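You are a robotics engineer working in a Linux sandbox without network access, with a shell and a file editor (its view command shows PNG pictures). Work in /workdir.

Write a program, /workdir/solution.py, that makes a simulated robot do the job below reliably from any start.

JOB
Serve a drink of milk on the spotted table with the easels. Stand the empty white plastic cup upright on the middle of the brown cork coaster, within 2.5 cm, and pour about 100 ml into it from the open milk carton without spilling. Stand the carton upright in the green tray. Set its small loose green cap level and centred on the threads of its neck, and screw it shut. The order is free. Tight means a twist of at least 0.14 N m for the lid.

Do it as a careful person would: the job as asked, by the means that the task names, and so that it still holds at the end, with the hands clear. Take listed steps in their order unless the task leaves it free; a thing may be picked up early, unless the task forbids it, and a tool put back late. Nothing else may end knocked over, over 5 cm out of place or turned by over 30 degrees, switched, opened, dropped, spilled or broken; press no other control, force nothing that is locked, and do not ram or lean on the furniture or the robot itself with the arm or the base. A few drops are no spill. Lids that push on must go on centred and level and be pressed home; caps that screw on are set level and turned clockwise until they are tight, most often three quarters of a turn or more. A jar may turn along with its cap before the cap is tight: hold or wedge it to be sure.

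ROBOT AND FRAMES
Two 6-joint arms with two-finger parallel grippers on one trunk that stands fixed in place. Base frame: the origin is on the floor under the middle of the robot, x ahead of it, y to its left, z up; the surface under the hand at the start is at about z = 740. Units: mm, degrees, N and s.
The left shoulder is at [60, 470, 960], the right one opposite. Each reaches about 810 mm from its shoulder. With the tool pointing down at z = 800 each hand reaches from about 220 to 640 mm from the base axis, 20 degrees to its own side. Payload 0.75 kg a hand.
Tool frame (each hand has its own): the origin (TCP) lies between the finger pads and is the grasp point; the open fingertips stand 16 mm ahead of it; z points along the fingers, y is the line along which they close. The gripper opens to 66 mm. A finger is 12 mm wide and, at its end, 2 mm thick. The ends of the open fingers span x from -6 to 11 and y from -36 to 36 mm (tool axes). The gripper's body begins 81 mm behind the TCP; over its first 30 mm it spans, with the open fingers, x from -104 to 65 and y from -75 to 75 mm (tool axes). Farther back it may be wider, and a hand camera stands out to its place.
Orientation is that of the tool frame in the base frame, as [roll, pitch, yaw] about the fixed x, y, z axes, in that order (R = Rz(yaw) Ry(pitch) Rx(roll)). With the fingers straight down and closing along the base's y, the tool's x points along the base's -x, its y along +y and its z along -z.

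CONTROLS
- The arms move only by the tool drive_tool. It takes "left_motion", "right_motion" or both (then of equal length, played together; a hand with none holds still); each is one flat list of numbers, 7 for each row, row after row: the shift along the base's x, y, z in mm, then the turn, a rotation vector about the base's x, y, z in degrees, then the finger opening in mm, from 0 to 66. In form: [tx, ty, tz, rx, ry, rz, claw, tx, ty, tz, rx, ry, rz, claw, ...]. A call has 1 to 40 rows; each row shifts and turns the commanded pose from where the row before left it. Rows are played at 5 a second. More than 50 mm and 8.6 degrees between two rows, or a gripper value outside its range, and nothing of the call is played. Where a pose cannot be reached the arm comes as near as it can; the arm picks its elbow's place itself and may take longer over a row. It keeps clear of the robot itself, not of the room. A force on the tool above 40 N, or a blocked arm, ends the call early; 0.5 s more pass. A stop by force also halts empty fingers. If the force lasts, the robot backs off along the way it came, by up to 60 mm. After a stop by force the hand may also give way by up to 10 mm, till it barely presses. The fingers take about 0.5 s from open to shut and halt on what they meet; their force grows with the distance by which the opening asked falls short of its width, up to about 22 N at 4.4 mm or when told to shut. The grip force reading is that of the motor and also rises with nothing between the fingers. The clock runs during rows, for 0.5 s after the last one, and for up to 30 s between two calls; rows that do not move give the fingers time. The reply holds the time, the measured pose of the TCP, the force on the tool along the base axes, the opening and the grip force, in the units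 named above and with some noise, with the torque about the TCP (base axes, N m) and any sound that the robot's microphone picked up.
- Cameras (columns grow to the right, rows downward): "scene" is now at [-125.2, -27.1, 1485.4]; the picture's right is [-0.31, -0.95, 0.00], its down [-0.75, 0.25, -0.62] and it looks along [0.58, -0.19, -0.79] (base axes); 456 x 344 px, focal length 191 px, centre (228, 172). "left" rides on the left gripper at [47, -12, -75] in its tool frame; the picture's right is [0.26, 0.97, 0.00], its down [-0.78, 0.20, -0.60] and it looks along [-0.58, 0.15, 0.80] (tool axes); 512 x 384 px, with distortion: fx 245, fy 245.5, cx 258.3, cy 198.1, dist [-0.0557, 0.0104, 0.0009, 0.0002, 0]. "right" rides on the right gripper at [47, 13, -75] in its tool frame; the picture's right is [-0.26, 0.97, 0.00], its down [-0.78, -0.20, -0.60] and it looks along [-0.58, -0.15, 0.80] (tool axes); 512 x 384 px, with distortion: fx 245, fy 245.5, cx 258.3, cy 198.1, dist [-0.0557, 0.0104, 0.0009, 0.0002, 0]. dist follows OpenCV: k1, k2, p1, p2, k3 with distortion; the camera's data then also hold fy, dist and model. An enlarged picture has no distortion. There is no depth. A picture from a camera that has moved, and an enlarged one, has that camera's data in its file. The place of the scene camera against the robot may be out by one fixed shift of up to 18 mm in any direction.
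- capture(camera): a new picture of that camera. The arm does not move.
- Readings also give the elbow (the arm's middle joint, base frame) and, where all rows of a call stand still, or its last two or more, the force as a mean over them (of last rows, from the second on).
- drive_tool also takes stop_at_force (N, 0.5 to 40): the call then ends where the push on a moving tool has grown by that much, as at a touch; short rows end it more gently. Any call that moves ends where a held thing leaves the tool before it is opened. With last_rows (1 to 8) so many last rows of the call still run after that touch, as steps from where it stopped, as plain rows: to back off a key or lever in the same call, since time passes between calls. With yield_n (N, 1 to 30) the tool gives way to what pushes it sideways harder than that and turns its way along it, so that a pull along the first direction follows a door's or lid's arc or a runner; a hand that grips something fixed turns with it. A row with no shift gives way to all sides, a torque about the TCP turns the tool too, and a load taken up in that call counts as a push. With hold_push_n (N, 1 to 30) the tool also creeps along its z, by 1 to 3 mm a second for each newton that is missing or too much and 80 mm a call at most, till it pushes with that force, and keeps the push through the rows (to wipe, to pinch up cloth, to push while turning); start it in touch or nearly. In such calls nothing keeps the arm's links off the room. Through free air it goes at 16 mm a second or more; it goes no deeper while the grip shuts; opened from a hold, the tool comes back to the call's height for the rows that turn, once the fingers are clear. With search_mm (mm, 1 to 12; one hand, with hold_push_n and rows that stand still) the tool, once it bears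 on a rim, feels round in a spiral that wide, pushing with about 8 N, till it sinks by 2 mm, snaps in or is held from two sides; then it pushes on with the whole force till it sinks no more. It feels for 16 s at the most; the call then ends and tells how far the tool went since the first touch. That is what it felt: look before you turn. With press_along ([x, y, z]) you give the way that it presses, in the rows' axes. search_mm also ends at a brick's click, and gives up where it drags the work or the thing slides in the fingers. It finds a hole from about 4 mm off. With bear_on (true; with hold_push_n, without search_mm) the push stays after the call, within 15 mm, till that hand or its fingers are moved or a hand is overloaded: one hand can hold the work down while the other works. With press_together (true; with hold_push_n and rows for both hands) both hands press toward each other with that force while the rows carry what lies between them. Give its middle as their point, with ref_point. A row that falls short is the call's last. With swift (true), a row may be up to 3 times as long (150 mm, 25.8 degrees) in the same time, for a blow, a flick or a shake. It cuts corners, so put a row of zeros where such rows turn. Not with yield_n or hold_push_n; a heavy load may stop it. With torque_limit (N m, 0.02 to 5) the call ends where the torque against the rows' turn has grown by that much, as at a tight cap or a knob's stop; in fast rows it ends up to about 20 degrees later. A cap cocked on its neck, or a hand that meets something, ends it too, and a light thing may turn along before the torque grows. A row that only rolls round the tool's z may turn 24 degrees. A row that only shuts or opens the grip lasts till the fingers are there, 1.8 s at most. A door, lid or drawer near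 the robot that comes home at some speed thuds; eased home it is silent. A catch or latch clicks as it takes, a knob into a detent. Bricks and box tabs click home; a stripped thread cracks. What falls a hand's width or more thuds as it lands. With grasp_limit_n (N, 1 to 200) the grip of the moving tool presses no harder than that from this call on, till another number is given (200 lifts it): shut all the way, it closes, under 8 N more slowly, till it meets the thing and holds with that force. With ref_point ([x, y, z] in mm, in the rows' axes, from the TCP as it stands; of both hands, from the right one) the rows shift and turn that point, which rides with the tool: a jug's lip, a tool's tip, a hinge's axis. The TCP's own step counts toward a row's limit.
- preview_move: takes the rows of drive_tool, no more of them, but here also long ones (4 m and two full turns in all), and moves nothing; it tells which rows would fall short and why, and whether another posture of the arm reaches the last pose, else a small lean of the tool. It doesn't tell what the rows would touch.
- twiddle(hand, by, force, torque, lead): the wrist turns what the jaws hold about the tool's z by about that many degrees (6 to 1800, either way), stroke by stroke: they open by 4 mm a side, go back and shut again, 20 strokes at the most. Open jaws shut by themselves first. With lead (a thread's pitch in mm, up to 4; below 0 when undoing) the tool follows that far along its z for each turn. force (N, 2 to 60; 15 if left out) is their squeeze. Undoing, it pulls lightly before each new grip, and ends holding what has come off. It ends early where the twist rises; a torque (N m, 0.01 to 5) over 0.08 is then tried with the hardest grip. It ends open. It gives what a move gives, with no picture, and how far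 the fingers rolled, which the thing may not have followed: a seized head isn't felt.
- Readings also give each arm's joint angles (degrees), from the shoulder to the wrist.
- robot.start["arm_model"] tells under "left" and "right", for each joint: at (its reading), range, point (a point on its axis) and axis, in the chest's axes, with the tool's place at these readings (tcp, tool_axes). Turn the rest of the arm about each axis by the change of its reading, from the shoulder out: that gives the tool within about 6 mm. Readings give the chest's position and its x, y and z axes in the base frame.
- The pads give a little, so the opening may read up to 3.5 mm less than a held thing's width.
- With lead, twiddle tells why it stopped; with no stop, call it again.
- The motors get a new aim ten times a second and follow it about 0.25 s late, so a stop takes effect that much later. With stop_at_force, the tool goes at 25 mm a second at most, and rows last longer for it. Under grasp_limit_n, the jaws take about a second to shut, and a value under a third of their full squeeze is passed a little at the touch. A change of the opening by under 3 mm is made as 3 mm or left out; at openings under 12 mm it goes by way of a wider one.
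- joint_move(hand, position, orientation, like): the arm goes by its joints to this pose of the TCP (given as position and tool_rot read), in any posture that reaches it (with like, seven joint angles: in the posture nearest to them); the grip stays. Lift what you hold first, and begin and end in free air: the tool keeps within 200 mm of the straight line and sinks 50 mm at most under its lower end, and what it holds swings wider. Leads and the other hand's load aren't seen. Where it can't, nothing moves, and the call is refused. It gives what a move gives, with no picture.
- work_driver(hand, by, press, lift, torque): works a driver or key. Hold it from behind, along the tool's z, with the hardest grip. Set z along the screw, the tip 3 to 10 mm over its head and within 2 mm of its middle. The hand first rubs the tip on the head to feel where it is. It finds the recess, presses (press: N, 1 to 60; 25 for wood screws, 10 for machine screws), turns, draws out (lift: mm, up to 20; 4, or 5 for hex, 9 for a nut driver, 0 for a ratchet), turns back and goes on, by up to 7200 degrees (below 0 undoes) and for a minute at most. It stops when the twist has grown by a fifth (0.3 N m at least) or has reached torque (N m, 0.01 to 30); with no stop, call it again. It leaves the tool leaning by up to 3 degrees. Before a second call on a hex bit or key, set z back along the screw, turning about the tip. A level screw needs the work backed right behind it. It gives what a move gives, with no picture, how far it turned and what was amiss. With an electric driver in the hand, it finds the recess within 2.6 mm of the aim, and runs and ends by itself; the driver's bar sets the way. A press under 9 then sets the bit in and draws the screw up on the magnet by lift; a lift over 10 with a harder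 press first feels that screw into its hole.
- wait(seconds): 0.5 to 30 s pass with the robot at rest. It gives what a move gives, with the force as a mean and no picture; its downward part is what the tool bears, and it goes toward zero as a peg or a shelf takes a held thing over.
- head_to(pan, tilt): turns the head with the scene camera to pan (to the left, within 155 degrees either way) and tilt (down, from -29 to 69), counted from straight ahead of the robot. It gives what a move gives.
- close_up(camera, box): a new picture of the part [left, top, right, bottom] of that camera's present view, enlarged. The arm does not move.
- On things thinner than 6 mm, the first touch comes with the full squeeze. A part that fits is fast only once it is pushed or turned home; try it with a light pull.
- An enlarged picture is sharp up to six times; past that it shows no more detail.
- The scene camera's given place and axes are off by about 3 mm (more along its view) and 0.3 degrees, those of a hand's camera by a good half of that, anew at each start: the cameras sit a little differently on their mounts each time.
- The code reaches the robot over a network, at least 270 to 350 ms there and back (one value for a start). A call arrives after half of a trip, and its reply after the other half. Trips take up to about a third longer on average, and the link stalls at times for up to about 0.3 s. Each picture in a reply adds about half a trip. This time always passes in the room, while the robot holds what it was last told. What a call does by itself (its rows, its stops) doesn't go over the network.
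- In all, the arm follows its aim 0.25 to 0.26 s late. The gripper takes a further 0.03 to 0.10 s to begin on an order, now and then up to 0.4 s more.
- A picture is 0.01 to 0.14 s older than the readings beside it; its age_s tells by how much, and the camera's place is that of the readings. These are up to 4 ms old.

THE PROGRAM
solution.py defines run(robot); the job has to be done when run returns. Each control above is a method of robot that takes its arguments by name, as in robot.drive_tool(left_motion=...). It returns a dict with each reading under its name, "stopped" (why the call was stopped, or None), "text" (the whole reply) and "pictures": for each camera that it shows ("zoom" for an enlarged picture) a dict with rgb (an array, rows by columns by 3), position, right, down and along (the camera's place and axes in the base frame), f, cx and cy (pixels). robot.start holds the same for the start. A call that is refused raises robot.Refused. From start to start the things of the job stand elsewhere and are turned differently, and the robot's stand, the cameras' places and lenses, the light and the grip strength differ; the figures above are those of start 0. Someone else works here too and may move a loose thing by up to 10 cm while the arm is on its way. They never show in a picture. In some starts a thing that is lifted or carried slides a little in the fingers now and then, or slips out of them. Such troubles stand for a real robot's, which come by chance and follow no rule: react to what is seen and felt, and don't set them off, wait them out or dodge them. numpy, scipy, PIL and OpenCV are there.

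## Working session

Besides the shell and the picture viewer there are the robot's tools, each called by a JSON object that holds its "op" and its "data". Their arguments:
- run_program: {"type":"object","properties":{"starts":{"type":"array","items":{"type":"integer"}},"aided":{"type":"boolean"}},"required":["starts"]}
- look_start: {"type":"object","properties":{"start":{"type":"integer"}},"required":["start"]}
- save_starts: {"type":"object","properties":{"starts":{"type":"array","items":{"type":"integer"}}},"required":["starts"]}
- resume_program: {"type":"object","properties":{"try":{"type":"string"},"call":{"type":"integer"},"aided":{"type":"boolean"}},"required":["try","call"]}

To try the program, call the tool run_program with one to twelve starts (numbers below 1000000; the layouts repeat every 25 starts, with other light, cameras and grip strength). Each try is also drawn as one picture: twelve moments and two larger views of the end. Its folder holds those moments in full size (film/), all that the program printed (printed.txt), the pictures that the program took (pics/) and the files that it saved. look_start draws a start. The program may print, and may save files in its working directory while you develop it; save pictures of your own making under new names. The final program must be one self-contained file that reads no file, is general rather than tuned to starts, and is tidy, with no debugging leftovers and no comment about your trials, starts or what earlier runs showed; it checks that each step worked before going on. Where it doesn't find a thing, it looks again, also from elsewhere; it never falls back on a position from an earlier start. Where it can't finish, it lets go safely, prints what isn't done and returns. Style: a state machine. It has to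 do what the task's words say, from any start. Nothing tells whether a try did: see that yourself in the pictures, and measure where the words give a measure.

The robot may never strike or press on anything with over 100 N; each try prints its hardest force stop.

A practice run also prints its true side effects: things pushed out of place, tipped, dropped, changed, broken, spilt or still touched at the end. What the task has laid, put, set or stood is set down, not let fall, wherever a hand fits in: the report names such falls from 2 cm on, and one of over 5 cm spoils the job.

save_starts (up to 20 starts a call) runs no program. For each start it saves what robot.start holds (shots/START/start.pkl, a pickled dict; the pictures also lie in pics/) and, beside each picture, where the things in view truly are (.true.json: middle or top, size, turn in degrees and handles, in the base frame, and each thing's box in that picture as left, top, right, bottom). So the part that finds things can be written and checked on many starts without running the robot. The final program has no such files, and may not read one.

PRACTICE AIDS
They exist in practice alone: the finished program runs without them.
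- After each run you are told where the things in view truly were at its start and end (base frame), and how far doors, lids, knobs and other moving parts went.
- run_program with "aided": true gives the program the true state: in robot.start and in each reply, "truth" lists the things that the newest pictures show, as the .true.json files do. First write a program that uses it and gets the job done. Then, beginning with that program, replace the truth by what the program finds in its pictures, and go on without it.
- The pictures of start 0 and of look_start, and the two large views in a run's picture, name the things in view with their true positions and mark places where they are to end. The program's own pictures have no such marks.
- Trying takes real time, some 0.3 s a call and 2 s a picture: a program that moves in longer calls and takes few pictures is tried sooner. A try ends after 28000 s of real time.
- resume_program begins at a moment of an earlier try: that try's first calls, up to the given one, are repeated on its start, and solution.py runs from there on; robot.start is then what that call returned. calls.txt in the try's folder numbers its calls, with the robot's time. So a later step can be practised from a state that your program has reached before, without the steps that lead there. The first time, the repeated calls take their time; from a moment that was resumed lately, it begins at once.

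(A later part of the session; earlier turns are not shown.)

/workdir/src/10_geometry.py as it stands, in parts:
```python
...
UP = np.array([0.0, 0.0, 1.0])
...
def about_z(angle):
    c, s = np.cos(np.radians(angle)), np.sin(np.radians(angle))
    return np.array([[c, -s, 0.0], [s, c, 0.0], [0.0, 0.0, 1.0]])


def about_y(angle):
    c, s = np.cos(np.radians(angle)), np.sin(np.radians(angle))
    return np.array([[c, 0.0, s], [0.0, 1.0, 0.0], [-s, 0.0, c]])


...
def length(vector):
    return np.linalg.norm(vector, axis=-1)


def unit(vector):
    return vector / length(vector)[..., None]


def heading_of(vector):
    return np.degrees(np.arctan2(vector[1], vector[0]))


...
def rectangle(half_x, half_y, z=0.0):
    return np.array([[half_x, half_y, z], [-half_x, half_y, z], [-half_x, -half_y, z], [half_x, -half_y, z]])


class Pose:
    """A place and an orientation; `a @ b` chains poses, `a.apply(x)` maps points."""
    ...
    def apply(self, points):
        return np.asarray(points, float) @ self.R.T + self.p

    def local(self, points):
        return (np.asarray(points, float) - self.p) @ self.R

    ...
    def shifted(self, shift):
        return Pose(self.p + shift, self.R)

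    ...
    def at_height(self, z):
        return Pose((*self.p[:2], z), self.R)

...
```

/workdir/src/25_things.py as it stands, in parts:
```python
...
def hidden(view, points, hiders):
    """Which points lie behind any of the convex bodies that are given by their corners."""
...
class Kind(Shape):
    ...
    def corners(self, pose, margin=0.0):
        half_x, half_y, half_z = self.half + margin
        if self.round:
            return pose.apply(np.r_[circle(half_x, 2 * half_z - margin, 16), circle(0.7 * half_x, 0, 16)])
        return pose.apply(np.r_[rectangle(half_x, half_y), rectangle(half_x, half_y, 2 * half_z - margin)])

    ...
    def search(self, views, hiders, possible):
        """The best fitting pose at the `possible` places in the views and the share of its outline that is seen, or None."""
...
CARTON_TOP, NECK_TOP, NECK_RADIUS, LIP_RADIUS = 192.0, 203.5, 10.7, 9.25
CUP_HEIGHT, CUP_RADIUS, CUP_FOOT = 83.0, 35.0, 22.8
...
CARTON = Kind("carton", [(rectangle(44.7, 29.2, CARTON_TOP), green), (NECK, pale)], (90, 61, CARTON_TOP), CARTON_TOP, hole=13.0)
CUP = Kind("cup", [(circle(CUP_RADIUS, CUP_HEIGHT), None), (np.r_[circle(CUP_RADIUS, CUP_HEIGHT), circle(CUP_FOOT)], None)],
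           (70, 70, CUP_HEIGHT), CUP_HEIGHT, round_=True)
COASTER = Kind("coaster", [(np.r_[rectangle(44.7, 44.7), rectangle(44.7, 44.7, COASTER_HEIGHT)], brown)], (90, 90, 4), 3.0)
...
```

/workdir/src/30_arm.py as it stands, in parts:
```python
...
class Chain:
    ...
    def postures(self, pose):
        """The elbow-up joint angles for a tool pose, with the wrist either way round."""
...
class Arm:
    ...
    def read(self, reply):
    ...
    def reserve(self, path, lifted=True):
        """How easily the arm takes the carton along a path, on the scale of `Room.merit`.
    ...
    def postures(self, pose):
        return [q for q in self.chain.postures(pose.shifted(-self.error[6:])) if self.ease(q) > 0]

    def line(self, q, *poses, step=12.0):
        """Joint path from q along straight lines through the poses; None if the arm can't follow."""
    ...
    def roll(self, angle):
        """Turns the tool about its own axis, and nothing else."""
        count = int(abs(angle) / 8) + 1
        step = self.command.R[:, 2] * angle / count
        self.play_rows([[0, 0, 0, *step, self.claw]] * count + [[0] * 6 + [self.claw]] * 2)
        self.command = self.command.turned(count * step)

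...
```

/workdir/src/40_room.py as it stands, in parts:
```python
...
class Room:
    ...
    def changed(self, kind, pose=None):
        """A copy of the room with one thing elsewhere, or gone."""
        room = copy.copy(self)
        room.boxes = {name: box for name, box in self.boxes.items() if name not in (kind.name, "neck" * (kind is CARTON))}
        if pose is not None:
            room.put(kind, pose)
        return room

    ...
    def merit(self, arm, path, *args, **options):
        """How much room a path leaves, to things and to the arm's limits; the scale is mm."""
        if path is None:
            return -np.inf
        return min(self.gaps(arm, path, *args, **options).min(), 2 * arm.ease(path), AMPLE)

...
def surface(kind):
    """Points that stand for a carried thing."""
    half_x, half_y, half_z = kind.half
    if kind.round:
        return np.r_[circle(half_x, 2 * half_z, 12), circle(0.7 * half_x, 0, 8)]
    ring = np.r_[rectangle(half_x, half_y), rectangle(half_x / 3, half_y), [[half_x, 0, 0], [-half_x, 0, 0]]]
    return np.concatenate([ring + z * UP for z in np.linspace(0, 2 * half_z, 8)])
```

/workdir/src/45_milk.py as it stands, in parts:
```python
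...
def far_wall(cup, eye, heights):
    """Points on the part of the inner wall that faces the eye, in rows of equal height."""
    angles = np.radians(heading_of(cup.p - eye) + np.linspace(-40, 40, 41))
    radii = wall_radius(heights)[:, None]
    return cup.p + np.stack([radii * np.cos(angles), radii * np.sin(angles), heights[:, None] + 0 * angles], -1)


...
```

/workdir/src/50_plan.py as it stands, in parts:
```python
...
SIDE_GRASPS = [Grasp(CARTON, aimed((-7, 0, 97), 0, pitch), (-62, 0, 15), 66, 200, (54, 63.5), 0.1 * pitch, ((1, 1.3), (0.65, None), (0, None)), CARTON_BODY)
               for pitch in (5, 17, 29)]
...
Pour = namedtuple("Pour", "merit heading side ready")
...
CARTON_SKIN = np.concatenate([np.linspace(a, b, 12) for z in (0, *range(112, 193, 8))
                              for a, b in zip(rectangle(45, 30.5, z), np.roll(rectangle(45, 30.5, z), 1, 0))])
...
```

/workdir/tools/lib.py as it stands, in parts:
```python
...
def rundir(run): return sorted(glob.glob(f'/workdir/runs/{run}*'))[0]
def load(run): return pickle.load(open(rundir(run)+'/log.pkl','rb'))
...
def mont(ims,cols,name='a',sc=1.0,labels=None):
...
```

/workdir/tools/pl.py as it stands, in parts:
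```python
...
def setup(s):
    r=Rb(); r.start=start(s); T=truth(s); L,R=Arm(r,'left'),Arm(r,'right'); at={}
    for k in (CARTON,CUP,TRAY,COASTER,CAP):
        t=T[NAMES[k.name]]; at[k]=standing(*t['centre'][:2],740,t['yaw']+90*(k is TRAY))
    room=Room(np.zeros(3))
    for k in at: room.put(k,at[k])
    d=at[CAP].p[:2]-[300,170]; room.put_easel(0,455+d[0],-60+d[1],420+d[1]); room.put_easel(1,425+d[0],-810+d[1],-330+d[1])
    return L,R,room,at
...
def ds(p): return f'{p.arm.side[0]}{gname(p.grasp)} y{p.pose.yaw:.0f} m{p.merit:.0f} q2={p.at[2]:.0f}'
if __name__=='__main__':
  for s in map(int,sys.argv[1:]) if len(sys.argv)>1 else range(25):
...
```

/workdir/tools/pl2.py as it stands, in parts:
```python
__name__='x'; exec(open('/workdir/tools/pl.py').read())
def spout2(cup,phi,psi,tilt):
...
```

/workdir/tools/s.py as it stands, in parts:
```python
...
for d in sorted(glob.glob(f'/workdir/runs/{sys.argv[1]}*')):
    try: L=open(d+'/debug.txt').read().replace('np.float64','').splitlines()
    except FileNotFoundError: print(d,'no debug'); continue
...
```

View /workdir/runs/029_start1/film.png

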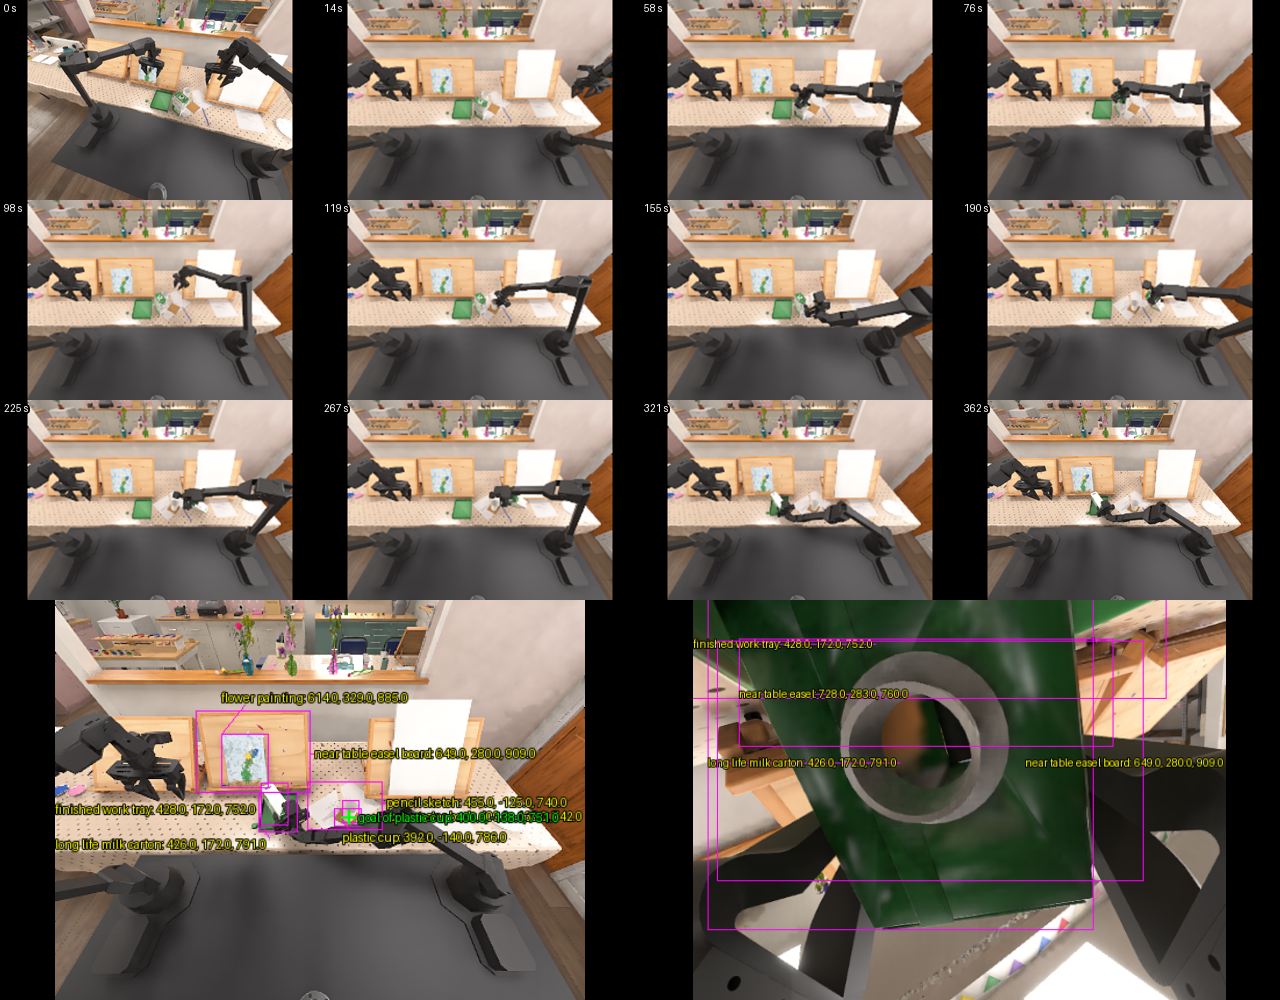

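```bash
cd /workdir && cat > /tmp/q1.py <<'EOF'
exec(open('/workdir/tools/lib.py').read())
L=load('029_start1'); n=0
for e in L:
    if e[0] in('cmd','start'): continue
    n+=1
    if 66<=n<=78:
        r=e[3]; t=[t for t in r.get('truth',[]) if 'carton' in t['name']]
        print(n,e[0],{k:v for k,v in e[2].items() if 'motion' not in k},len(e[2].get('right_motion',[]))//7,r.get('t'),r.get('right_position'),r.get('right_opening'),r.get('right_grip_force'),r.get('right_ft_force'),list(r.get('pictures',{})),t and (t[0]['centre'],t[0]['yaw'],t[0].get('tilt')))
        if n in(71,73): print(r['text'])
EOF
python /tmp/q1.py; awk '/== take_carton/,/== pour/' runs/029_start1/debug.txt | sed 's/np.float64//g' | cut -c1-220; cat runs/029_start1/printed.txt | head -5; ls runs/029_start1 runs/029_start1/film
```

```text
66 capture {'camera': 'right'} 0 None None None None None ['right'] ([365.0, -15.0, 842.0], -150.0, 0)
67 drive_tool {} 10 170.5 [338.6, -46.4, 849.0] 65.9 0.0 [1.6, 3.7, -1.2] [] ([365.0, -15.0, 842.0], -150.0, 0)
68 capture {'camera': 'right'} 0 None None None None None ['right'] ([365.0, -15.0, 842.0], -150.0, 0)
69 drive_tool {} 12 174.4 [374.1, -26.6, 841.1] 65.9 0.1 [0.6, 2.1, 0.8] [] ([365.0, -15.0, 842.0], -150.0, 0)
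70 drive_tool {'grasp_limit_n': 200} 3 176.1 [374.3, -26.8, 841.1] 60.3 28.3 [1.6, 2.6, -0.5] [] ([365.0, -15.0, 842.0], -150.0, 0)
71 drive_tool {} 17 181.5 [372.2, -27.4, 932.5] 60.1 27.7 [2.1, 10.6, -9.2] [] ([361.0, -20.0, 866.0], -151.0, 1)
t: 181.5
left_position: [222.4, 391.1, 1081.9]
left_tool_rot: [-176.6, -2.1, -176.6]
left_ft_force: [-0.3, -0.3, 0.1]
left_ft_torque: [0.03, 0.04, 0.01]
left_opening: 65.9
left_grip_force: 0.1
left_joint angles: [21.5, -33.5, 0.0, 116.2, 4.0, 97.8, 25.4]
left_elbow: [-47.9, 511.9, 1243.0]
right_position: [372.2, -27.4, 932.5]
right_tool_rot: [175.5, 71.5, -158.5]
right_ft_force: [2.1, 10.6, -9.2]
right_ft_torque: [0.08, -0.14, -0.31]
right_opening: 60.1
right_grip_force: 27.7
right_joint angles: [68.3, 23.9, 0.0, 111.7, -113.9, 44.0, 139.0]
right_elbow: [125.2, -306.9, 1210.0]
right joints allow a turn about the tool's z of: [30.0, -310.0]
chest position: [0.1, -0.1, 960.0]
chest axes: [[1.0, 0.0, -0.0001], [0.0, 1.0, 0.0], [0.0001, 0.0, 1.0]]
head pan, tilt: [0.0, 49.9]
72 drive_tool {} 4 183.3 [373.4, -28.2, 941.5] 60.1 27.7 [2.8, 8.9, -9.1] [] ([364.0, -20.0, 875.0], -151.0, 1)
73 drive_tool {} 28 189.7 [354.8, -244.1, 950.3] 59.8 28.6 [1.6, 0.6, -7.7] [] ([356.0, -278.0, 893.0], -137.0, 30)
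t: 189.7
left_position: [222.4, 391.1, 1081.9]
left_tool_rot: [-176.6, -2.1, -176.6]
left_ft_force: [0.2, 0.4, -0.2]
left_ft_torque: [0.0, 0.03, -0.01]
left_opening: 65.9
left_grip_force: 0.0
left_joint angles: [21.5, -33.5, 0.0, 116.2, 4.0, 97.8, 25.4]
left_elbow: [-47.9, 511.9, 1243.0]
right_position: [354.8, -244.1, 950.3]
right_tool_rot: [-156.3, 20.2, -123.2]
right_ft_force: [1.6, 0.6, -7.7]
right_ft_torque: [0.48, -0.11, 0.07]
right_opening: 59.8
right_grip_force: 28.6
right_joint angles: [48.4, -6.2, 0.0, 124.7, -31.3, 42.6, 15.6]
right_elbow: [78.1, -450.1, 1265.1]
right joints allow a turn about the tool's z of: [160.0, -190.0]
chest position: [0.1, -0.1, 960.0]
chest axes: [[1.0, 0.0, -0.0001], [0.0, 1.0, 0.0001], [0.0001, -0.0001, 1.0]]
head pan, tilt: [0.0, 49.9]
74 drive_tool {} 15 193.5 [366.5, -229.4, 898.7] 59.8 27.8 [-0.9, 3.3, 16.7] [] ([362.0, -265.0, 847.0], -139.0, 36)
75 close_up {'camera': 'scene', 'box': [216, 147, 292, 205]} 0 None None None None None ['zoom'] ([362.0, -265.0, 847.0], -139.0, 36)
76 close_up {'camera': 'scene', 'box': [216, 148, 292, 206]} 0 None None None None None ['zoom'] ([362.0, -265.0, 847.0], -139.0, 36)
77 drive_tool {} 15 198.4 [346.4, -259.6, 850.0] 60.7 27.8 [1.9, 4.4, -2.0] [] ([331.0, -308.0, 827.0], -155.0, 64)
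78 close_up {'camera': 'scene', 'box': [216, 147, 292, 205]} 0 None None None None None ['zoom'] ([331.0, -308.0, 827.0], -155.0, 64)
[57 136] == take_carton cpu 33
[57 136]   pick right SIDE_GRASPS[1] yaw 30 merit 18 [  69.1   38.9  111.6 -129.2   51.9  156.5]
[60 158]   sight right False [ 0.3  0.1  0.3  0.1  0.1 -0. ]
[62 161]   sight right False [ 0.1  0.4  0.4  0.1 -0.  -0. ]
[62 161]   fit CARTON_BODY aim sh 0.75 d [ 2.7 -0.7  1.7 -0.  -0.  -0.5] mid [367.5  -3.8 843.4] 29 0 true ([365.0, -15.0, 842.0], -150.0, 0)
[65 167]   go r [307.2 -37.3 853.7] gap [-0.7  0.4 -1.1 -0.1 -0.1  0.2] calls 3 open 65.9 F [-1.4 -6.4 -1.5]
[66 167]   sight right False [ 0.2  0.5  0.2  0.1  0.  -0. ]
[66 167]   fit CARTON_BODY aim sh 0.75 d [ 0.5 -0.   0.2 -0.  -0.  -0.2] mid [368.   -3.8 843.6] 29 0 true ([365.0, -15.0, 842.0], -150.0, 0)
[67 170]   go r [326.6 -26.7 848.6] gap [-0.  -0.6  0.  -0.1 -0.2 -0. ] calls 1 open 65.9 F [ 1.6  3.7 -1.2]
[68 170]   sight right False [ 0.1  0.5  0.2  0.1 -0.  -0. ]
[68 170]   fit CARTON_BODY aim sh 0.75 d [-0.  -0.   1.7 -0.  -0.  -0.4] mid [368.   -3.9 845.3] 28 0 true ([365.0, -15.0, 842.0], -150.0, 0)
[69 174]   go r [361.8  -7.2 840.6] gap [-0.2 -1.4 -0.3 -0.1  0.1 -0.4] calls 1 open 65.9 F [0.6 2.1 0.8]
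[70 176]   grip r (0, 200) 60.3 28.3 moved [ 0.2 -0.4 -0.2]
[70 176] == pour cpu 44
pour h70 s30 m22 milk 0
stand_carton: the carton finds nothing to stand on
stand_carton: no free way for the carton
stand_carton: no free way for the carton
stand_carton: no free way for the carton
runs/029_start1:
calls.txt
cp_11_stage_carton.pkl
cp_146_stand_carton.pkl
cp_156_recover.pkl
cp_158_survey.pkl
cp_168_stand_carton.pkl
cp_169_recover.pkl
cp_171_survey.pkl
cp_175_stand_carton.pkl
cp_176_recover.pkl
cp_178_survey.pkl
cp_182_stand_carton.pkl
cp_183_recover.pkl
cp_185_survey.pkl
cp_189_stand_carton.pkl
cp_190_wind_up.pkl
cp_20_set_carton.pkl
cp_29_survey.pkl
cp_36_take_cup.pkl
cp_44_set_cup.pkl
cp_51_survey.pkl
cp_57_take_carton.pkl
cp_70_pour.pkl
debug.txt
film
film.png
log.pkl
pics
printed.txt
solution.py

runs/029_start1/film:
00_0s.png
01_14s.png
02_58s.png
03_76s.png
04_98s.png
05_119s.png
06_155s.png
07_190s.png
08_225s.png
09_267s.png
10_321s.png
11_362s.png
```

```bash
cd /workdir && cat > /tmp/q2.py <<'EOF'
exec(open('/workdir/tools/lib.py').read())
import re
for run in ('029_start2','029_start3','029_start8','029_start12','029_start15'):
    L=load(run); ims=[];lab=[]; last=None
    t=[t for e in L if e[0] not in('cmd','start') for t in e[3].get('truth',[]) if t['name']=='plastic cup'][-1]
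    if run.endswith('t2'): print(t)
    best={}
    for l in open(rundir(run)+'/debug.txt'):
        m=re.match(r'\[(\d+) .*fit CARTON follow_load sh ([\d.]+)',l)
        if m: best[m.group(1)]=max(best.get(m.group(1),0),float(m.group(2)))
    print(run,'follow',np.round(list(best.values()),2)[[0,1,2,5,10,15,20,25,-3,-2,-1]],min(best.values()))
    print('  twist',[float(m.group(1)) for l in open(rundir(run)+'/debug.txt') for m in [re.search(r'twist (\S+)',l)] if m])
ims=[];lab=[]
for run in ('029_start12','029_start15'):
    L=load(run); k=[]
    for e in L:
        if e[0]=='close_up': last=e[3]['pictures']['zoom']
        if e[0]=='cmd' and e[1]=='pour': k.append((last['rgb'],e[3][3]))
    k=[x for x in k if x[1]>0]
    for i in ((2,3,4,-1) if '12' in run else (6,7,8,9,14,15,16,17)): ims.append(k[i][0][60:,60:400]); lab.append(f'{run[-2:]} {k[i][1]:.0f}')
mont(ims,4,labels=lab)
EOF
python /tmp/q2.py
```

```text
{'name': 'plastic cup', 'centre': [257.0, -181.0, 786.0], 'size': [71.0, 68.0, 83.0], 'yaw': -33.0, 'tilt': 0, 'foot_top_z': [744.0, 828.0]}
029_start2 follow [0.87 0.94 0.92 0.93 0.96 0.72 0.61 0.66 0.98 0.93 0.99] 0.6
  twist [0.06, 0.03, 0.08, 0.05, 0.01, 0.0, -0.01, 0.05, -0.02, 0.04, 0.04, 0.05, 0.05, 0.04, 0.07, 0.05, -0.0, 0.03, 0.07, 0.08, 0.06, 0.05, 0.04, 0.06, 0.03, -0.04, 0.02, 0.01, 0.05, 0.13, 0.27]
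029_start3 follow [0.35 0.35 0.26 0.24 0.26 0.24 0.1  0.13 0.13 0.14 0.93] 0.09
  twist [0.06, 0.06, 0.05, 0.09, 0.06, 0.08, 0.06, 0.09, 0.11, 0.17, -0.02, 0.27]
029_start8 follow [0.85 0.86 0.84 0.84 0.88 0.86 0.69 0.69 0.86 0.87 0.92] 0.65
  twist [0.08, 0.02, 0.05, 0.06, 0.05, 0.11, 0.02, 0.09, 0.07, -0.02, 0.15, 0.29]
029_start12 follow [0.71 0.57 0.55 0.51 0.51 0.45 0.2  0.21 0.4  0.44 0.98] 0.14
  twist [0.05, 0.07, 0.08, 0.06, 0.02, 0.05, 0.01, 0.05, 0.06, -0.01, 0.13, 0.25]
029_start15 follow [0.64 0.5  0.43 0.51 0.27 0.11 0.14 0.14 0.18 0.15 0.93] 0.11
  twist []
```

View /workdir/view/a.png

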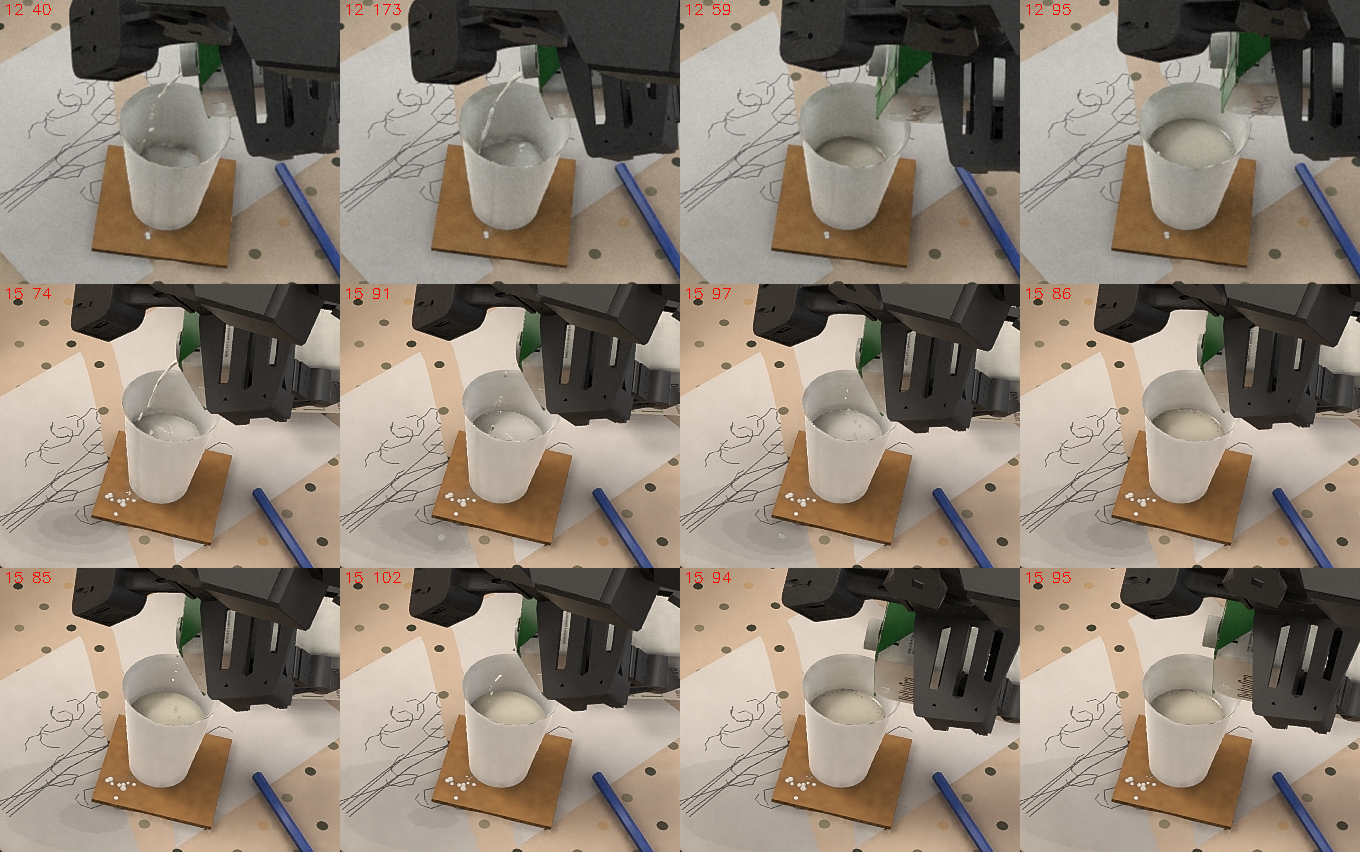

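```bash
cd /workdir && cat > tools/pv.py <<'EOF'
exec(open('/workdir/tools/lib.py').read())
# pv.py run... : frames of the pours
ims=[];lab=[]; N=6
for run in sys.argv[1:]:
    L=load(run); k=[]
    for e in L:
        if e[0]=='close_up': last=e[3]['pictures']['zoom']
        if e[0]=='cmd' and e[1]=='pour': k.append((last['rgb'],e[3][3],Pose(e[3][0],e[3][1]).tilt))
    first=next((i for i,x in enumerate(k) if x[1]>0),len(k)-1)
    k=k[max(first-1,0):]
    for i in [*np.linspace(0,max(len(k)-4,0),N-1).astype(int),-1]: ims.append(k[i][0][70:,110:345]); lab.append(f'{run[9:]} {k[i][2]:.0f}d {k[i][1]:.0f}ml')
mont(ims,N,labels=lab)
EOF
python tools/pv.py 029_start2 029_start3 029_start8 029_start15
```

```text
(no output)
```

View /workdir/view/a.png

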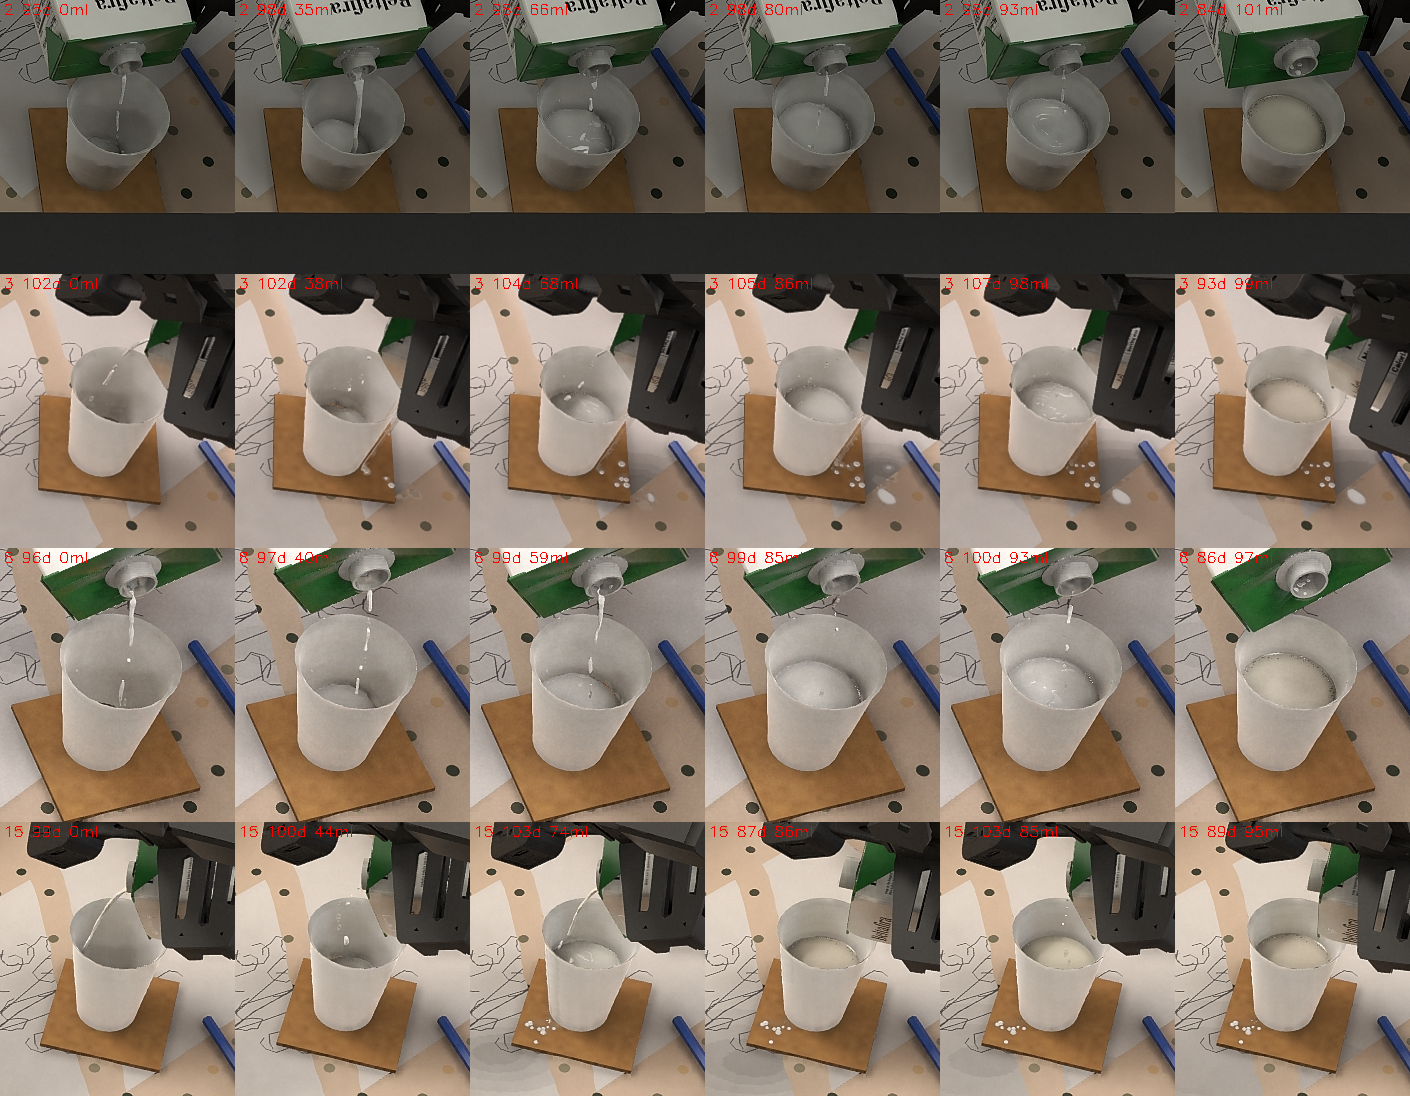

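```bash
cd /workdir && cat > tools/pe.py <<'EOF'
exec(open('/workdir/tools/lib.py').read())
import re
for run in sys.argv[1:]:
    L=load(run); T={}; rows=[]
    for e in L:
        if e[0] not in('cmd','start'):
            for t in e[3].get('truth',[]): T[t['name']]=t
        if e[0]=='cmd' and e[1]=='pour':
            c=Pose(e[3][0],e[3][1]); t=T['long life milk carton']; off=np.array(T['plastic cup']['centre'])-e[3][2]-41.5*UP
            h=heading_of(c.R[:,2]); d=(np.array(t['centre'])-off-c.apply([0,0,101.5]))@about_z(h)
            rows.append(f"{c.tilt:.0f}/{t['tilt']} {d.round().astype(int)}")
    print(run,[l for l in open(rundir(run)+'/printed.txt') if l.startswith('pour')][:1],'off',off.round(),*[rows[i] for i in np.linspace(0,len(rows)-3,7).astype(int)],sep=' | ')
EOF
python tools/pe.py 029_start2 029_start3 029_start8 029_start12 029_start15; grep -n "follow_load" runs/029_start3/debug.txt | head -12 | cut -c1-200
```

```text
029_start2 | ['pour h190 s90 m22 milk 101\n'] | off | [ 5. 12.  0.] | 55/55 [-1  2 -3] | 79/78 [-2  2 -3] | 84/84 [-3  2 -3] | 91/91 [-1  1 -3] | 96/97 [ 2 -2  4] | 98/98 [ 4 -3  7] | 98/99 [ 2 -3  4]
029_start3 | ['pour h55 s30 m22 milk 99\n'] | off | [ 2. -9.  0.] | 55/55 [-4 -1 -1] | 80/80 [-4 -1  1] | 88/88 [-3 -1  2] | 97/97 [-3 -1  3] | 101/101 [-2 -1  3] | 105/105 [-2  0  2] | 107/107 [-3  0  3]
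029_start8 | ['pour h190 s60 m25 milk 97\n'] | off | [-3. -9.  0.] | 54/55 [-3  1  0] | 79/79 [-1  2  0] | 85/85 [-1  3  0] | 92/92 [-2  3  0] | 98/98 [0 2 0] | 100/100 [0 2 0] | 100/100 [ 0  2 -1]
029_start12 | ['pour h85 s30 m25 milk 95\n'] | off | [-8. -8.  0.] | 51/50 [ 0 -7 -6] | 80/80 [ 0 -3  0] | 87/87 [1 0 5] | 94/95 [3 2 2] | 99/100 [7 1 2] | 102/103 [7 1 9] | 103/104 [7 1 9]
029_start15 | ['pour h70 s30 m25 milk 95\n'] | off | [ 4. -5.  0.] | 54/54 [ 1 -2 -1] | 80/82 [1 8 9] | 87/89 [2 8 9] | 95/97 [4 8 9] | 100/101 [7 9 7] | 102/103 [7 9 7] | 103/105 [7 9 8]
98:[76 177]   fit CARTON follow_load sh 0.35 d [-3.2 -3.9 -1.4  0.3 -0.2  0.1] mid [ 339.7 -312.4  867.1] 10 55 true ([343.0, -321.0, 867.0], -171.0, 55)
99:[76 177]   fit CARTON follow_load sh 0.34 d [-1.5 -3.5  0.1  0.8 -0.2 -0.3] mid [ 341.9 -312.9  863.1] 10 54 true ([343.0, -321.0, 867.0], -171.0, 55)
100:[76 177]   fit CARTON follow_load sh 0.34 d [ 0.2 -3.1  1.5  1.4 -0.1 -0.7] mid [ 344.1 -313.5  859.1] 10 54 true ([343.0, -321.0, 867.0], -171.0, 55)
101:[76 177]   fit CARTON follow_load sh 0.17 d [ 2.  -1.3  2.3  1.6 -0.  -0.6] mid [ 345.9 -311.8  852.2] 11 54 true ([343.0, -321.0, 867.0], -171.0, 55)
107:[79 181]   fit CARTON follow_load sh 0.34 d [-2.6 -3.5 -0.8 -0.8 -0.2 -0.6] mid [ 336.8 -318.4  865.9] -3 68 true ([338.0, -327.0, 868.0], 179.0, 67)
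108:[79 181]   fit CARTON follow_load sh 0.35 d [-1.2 -3.1  0.1 -0.4 -0.2 -1.2] mid [ 339.  -318.9  861.4] -3 67 true ([338.0, -327.0, 868.0], 179.0, 67)
109:[79 181]   fit CARTON follow_load sh 0.35 d [ 0.1 -2.7  1.   0.1 -0.2 -1.8] mid [ 341.1 -319.3  856.9] -3 67 true ([338.0, -327.0, 868.0], 179.0, 67)
110:[79 181]   fit CARTON follow_load sh 0.14 d [ 0.1  0.2  0.  -0.1  0.1 -0.1] mid [ 339.  -314.6  847.4] -1 67 true ([338.0, -327.0, 868.0], 179.0, 67)
113:[81 185]   fit CARTON follow_load sh 0.20 d [-2.2 -3.9 -0.3 -0.1 -0.4 -0.6] mid [ 335.7 -322.8  874.5] -12 75 true ([337.0, -331.0, 875.0], 168.0, 75)
114:[81 185]   fit CARTON follow_load sh 0.18 d [-1.3 -3.4  0.3  0.4 -0.1 -1.3] mid [ 337.8 -323.3  869.4] -12 75 true ([337.0, -331.0, 875.0], 168.0, 75)
115:[81 185]   fit CARTON follow_load sh 0.16 d [ 0.  -0.   0.  -1.6  1.6 -1.7] mid [ 340.3 -319.4  858.7] -16 77 true ([337.0, -331.0, 875.0], 168.0, 75)
116:[81 185]   fit CARTON follow_load sh 0.26 d [-0.5 -5.   1.6  3.3 -1.5 -2.9] mid [ 339.9 -327.9  862.1] -9 72 true ([337.0, -331.0, 875.0], 168.0, 75)
```

```bash
cd /workdir && cat > /tmp/q3.py <<'EOF'
exec(open('/workdir/tools/lib.py').read())
L=load('029_start3'); k=[]
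for e in L:
    if e[0]=='close_up': last=e[3]['pictures']['zoom']
    if e[0]=='cmd' and e[1]=='pour': k.append((last['rgb'],e[3][3],Pose(e[3][0],e[3][1]).tilt))
first=next(i for i,x in enumerate(k) if x[1]>0)
k=k[first-4:first+11]
mont([np.clip(x[0][110:320,170:350]*1.25,0,255) for x in k],5,sc=1.55,labels=[f'{x[2]:.1f} {x[1]:.0f}' for x in k])
EOF
python /tmp/q3.py
```

```text
(no output)
```

View /workdir/view/a.png

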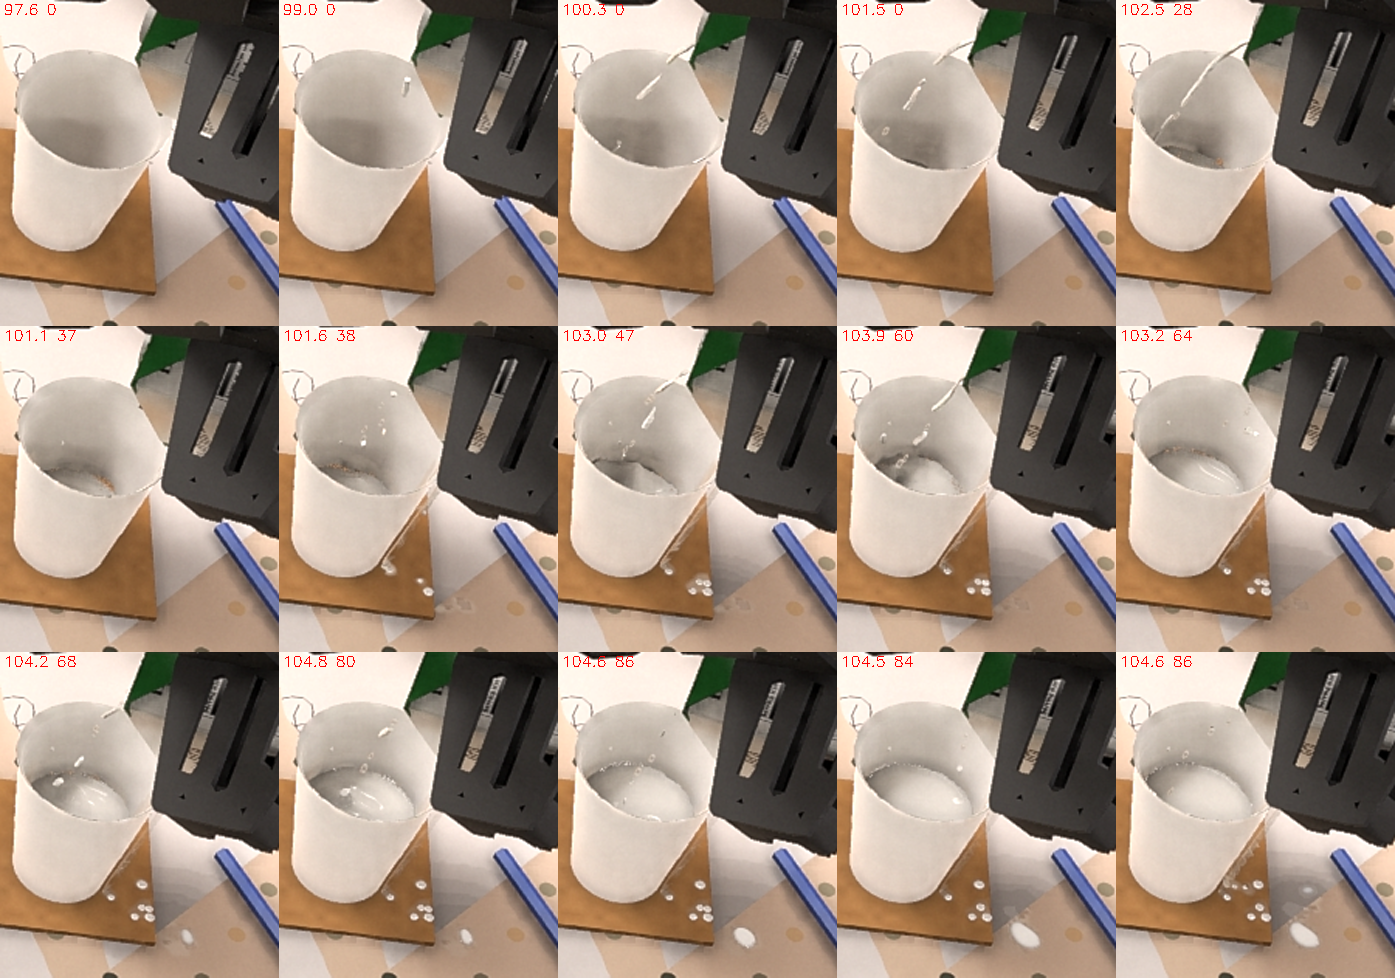

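```bash
cd /workdir && cat > /tmp/q4.py <<'EOF'
exec(open('/workdir/tools/pl.py').read().split("if __name__")[0])
def spout(cup, pour, tilt):
    R = about_z(pour.heading) @ about_y(tilt) @ about_z(-pour.side)
    lip = LIP_RADIUS * about_z(pour.side)[:, 0] + NECK_TOP * UP
    pose = Pose(cup.p - 7 * about_z(pour.heading)[:, 0] - R @ lip, R)
    points = pose.apply(CARTON_SKIN) - cup.p
    off_rim = np.maximum(length(points[:, :2]) - CUP_RADIUS - 6, 0)
    return pose.shifted(max(np.max(CUP_HEIGHT + 10 - 1.5 * off_rim - points[:, 2]), 75 - points[:, 2].min()) * UP)
for s in range(25):
    L,R,room,at=setup(s); cup=at[COASTER].at_height(744); room=room.changed(CARTON).changed(CUP,cup)
    wall = far_wall(cup, SC.pose.p, np.array([35.0, 52.0])).reshape(-1, 3); out=[]
    for gi,g in enumerate(SIDE_GRASPS):
        hold=g.tool; load=hold.local(surface(CARTON))
        for side in (90,-90):
          for h in range(0,360,10):
            pour=Pour(0,h,side,None); poses=[spout(cup,pour,t) for t in (68,80,92,108)]
            best=None
            for q in R.postures(poses[0]@hold):
                path=R.line(q,*[p@hold for p in poses[1:]],step=24)
                m=room.merit(R,path,60,load,near=('cup',))
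                if m>2:
                    m=min(m,R.reserve(path+path[::-1]))
                    bl=np.any([hidden(SC,wall,[CARTON.corners(p,4)]) for p in poses[1:]],0)
                    top=poses[2].apply(np.linspace(rectangle(45,30,192),np.roll(rectangle(45,30,192),1,0),6).reshape(-1,3)); tb=np.zeros(len(top),bool)
                    for balls in (R.balls(q,60) for q in (path[-1],path[-4])):
                        off=np.cross(balls[:,None,:3]-SC.pose.p,unit(wall-SC.pose.p)); bl|=np.any(length(off)<balls[:,3:]+3,0)
                    if m>7 and bl.mean()<0.45 and (best is None or m>best[0]): best=(m,bl.mean(),poses[2].R[:,2]@unit(SC.pose.p-cup.p))
            if best: out.append(f"g{gi}{'+' if side>0 else '-'}{h}:{best[0]:.0f}"+(f"/{best[1]:.1f}" if best[1]>0.05 else ''))
    print(s,cup.p[:2],' '.join(out),flush=True)
EOF
python /tmp/q4.py
```

```text
0 [ 247. -226.] g0+150:11 g0+160:25 g0+170:25 g0+180:25 g0+190:25 g0+200:25 g0+210:17 g0+230:12/0.3 g1+160:14 g1+170:25 g1+180:25 g1+190:25 g1+200:25 g1+210:25 g1+220:25/0.1 g1+230:19/0.3 g2+170:14 g2+180:14 g2+190:14 g2+200:14 g2+210:14 g2+220:14/0.1 g2+230:14/0.3
1 [ 399. -140.] g1-250:15/0.3
2 [ 261. -182.] g0+150:21 g0+160:25 g0+170:25 g0+180:25 g0+190:25 g0+200:12 g0+240:16/0.4 g1+160:25 g1+170:25 g1+180:25 g1+190:25 g1+200:25 g1+210:25 g1+220:19 g1+240:16/0.4 g2+170:14 g2+180:14 g2+190:14 g2+200:14 g2+210:14 g2+220:14 g2+230:14/0.1 g2+240:14/0.4
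3 [ 404. -236.] g0+100:8 g1+100:8
4 [ 415. -107.] g1+90:7/0.1 g1-260:8/0.4
5 [ 253. -240.] g0+170:9 g1+170:9 g1+180:10 g1+200:8 g2+170:9 g2+180:14 g2+190:14 g2+200:14 g2+210:14 g2+220:14/0.1
6 [ 360. -270.] g1-190:12/0.2 g2-180:14/0.3
7 [ 316. -247.] g0+240:9/0.4 g1-190:9/0.1 g2+180:14 g2+200:12 g2+210:11 g2-180:11/0.1
8 [ 377. -200.] g0+120:13 g0+130:22 g0+140:10 g0+150:11 g0+160:9 g0+180:17 g1+120:20 g1+130:13 g1+140:10 g1+150:11 g1+160:9 g1+180:25 g1+190:20 g1+200:19 g1+210:10 g2+120:13/0.2 g2+130:14 g2+140:9 g2+150:11 g2+160:9 g2+180:14 g2+190:14 g2+200:14 g2+210:14 g2+220:14 g2+230:14 g2+240:8/0.1
9 [ 446. -158.] g0+70:9/0.4 g0+80:15/0.1 g0+90:25 g0+100:21 g0-260:12/0.4 g1+80:25/0.2 g1+90:25/0.1 g1+100:21/0.1
10 [ 388. -150.] g0-250:12/0.3 g1-240:12 g1-250:10/0.3
11 [ 410. -270.] g0+100:10 g1+100:10
12 [428. -88.] g0+90:11/0.1 g0+100:25 g0+110:10 g1+80:12/0.3 g1+90:18/0.4 g1+100:25 g1+110:10 g2+170:10
13 [ 316. -196.] g0+140:10 g0+160:18 g0+170:9 g0+180:17 g0+230:10/0.1 g1+160:20 g1+170:21 g1+180:24 g1+190:25 g1+200:15 g1+240:15/0.3 g2+160:12 g2+170:14 g2+180:14 g2+190:14 g2+200:14 g2+210:14 g2+240:13/0.3
14 [ 310. -220.] 
15 [ 515. -148.] g0+70:25/0.4 g0+80:25/0.2 g0+90:25
16 [409. -72.] g0+100:12 g0+110:25 g0+120:20 g1+100:12/0.1 g1+110:25 g1+120:20 g1+170:20 g1+180:9 g2+170:14 g2+180:14 g2+190:8
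17 [ 352. -135.] 
18 [ 297. -186.] g0+170:13 g1+170:13 g1+180:15 g1+190:10 g1+200:13 g2+170:13 g2+180:14 g2+190:14 g2+200:14 g2+210:14 g2+220:14
19 [ 395. -209.] 
20 [ 444. -270.] g0+60:8/0.4 g0+70:8/0.1
21 [ 299. -258.] g0-200:8 g1+180:13 g1-190:10 g2+180:14 g2+190:14 g2+200:11 g2+210:14 g2+220:9 g2-180:11
22 [ 419. -217.] 
23 [ 354. -143.] g0+120:13 g1+180:9 g2+180:14 g2+190:14 g2+200:14 g2+210:14 g2+220:14
24 [ 320. -200.] 
```

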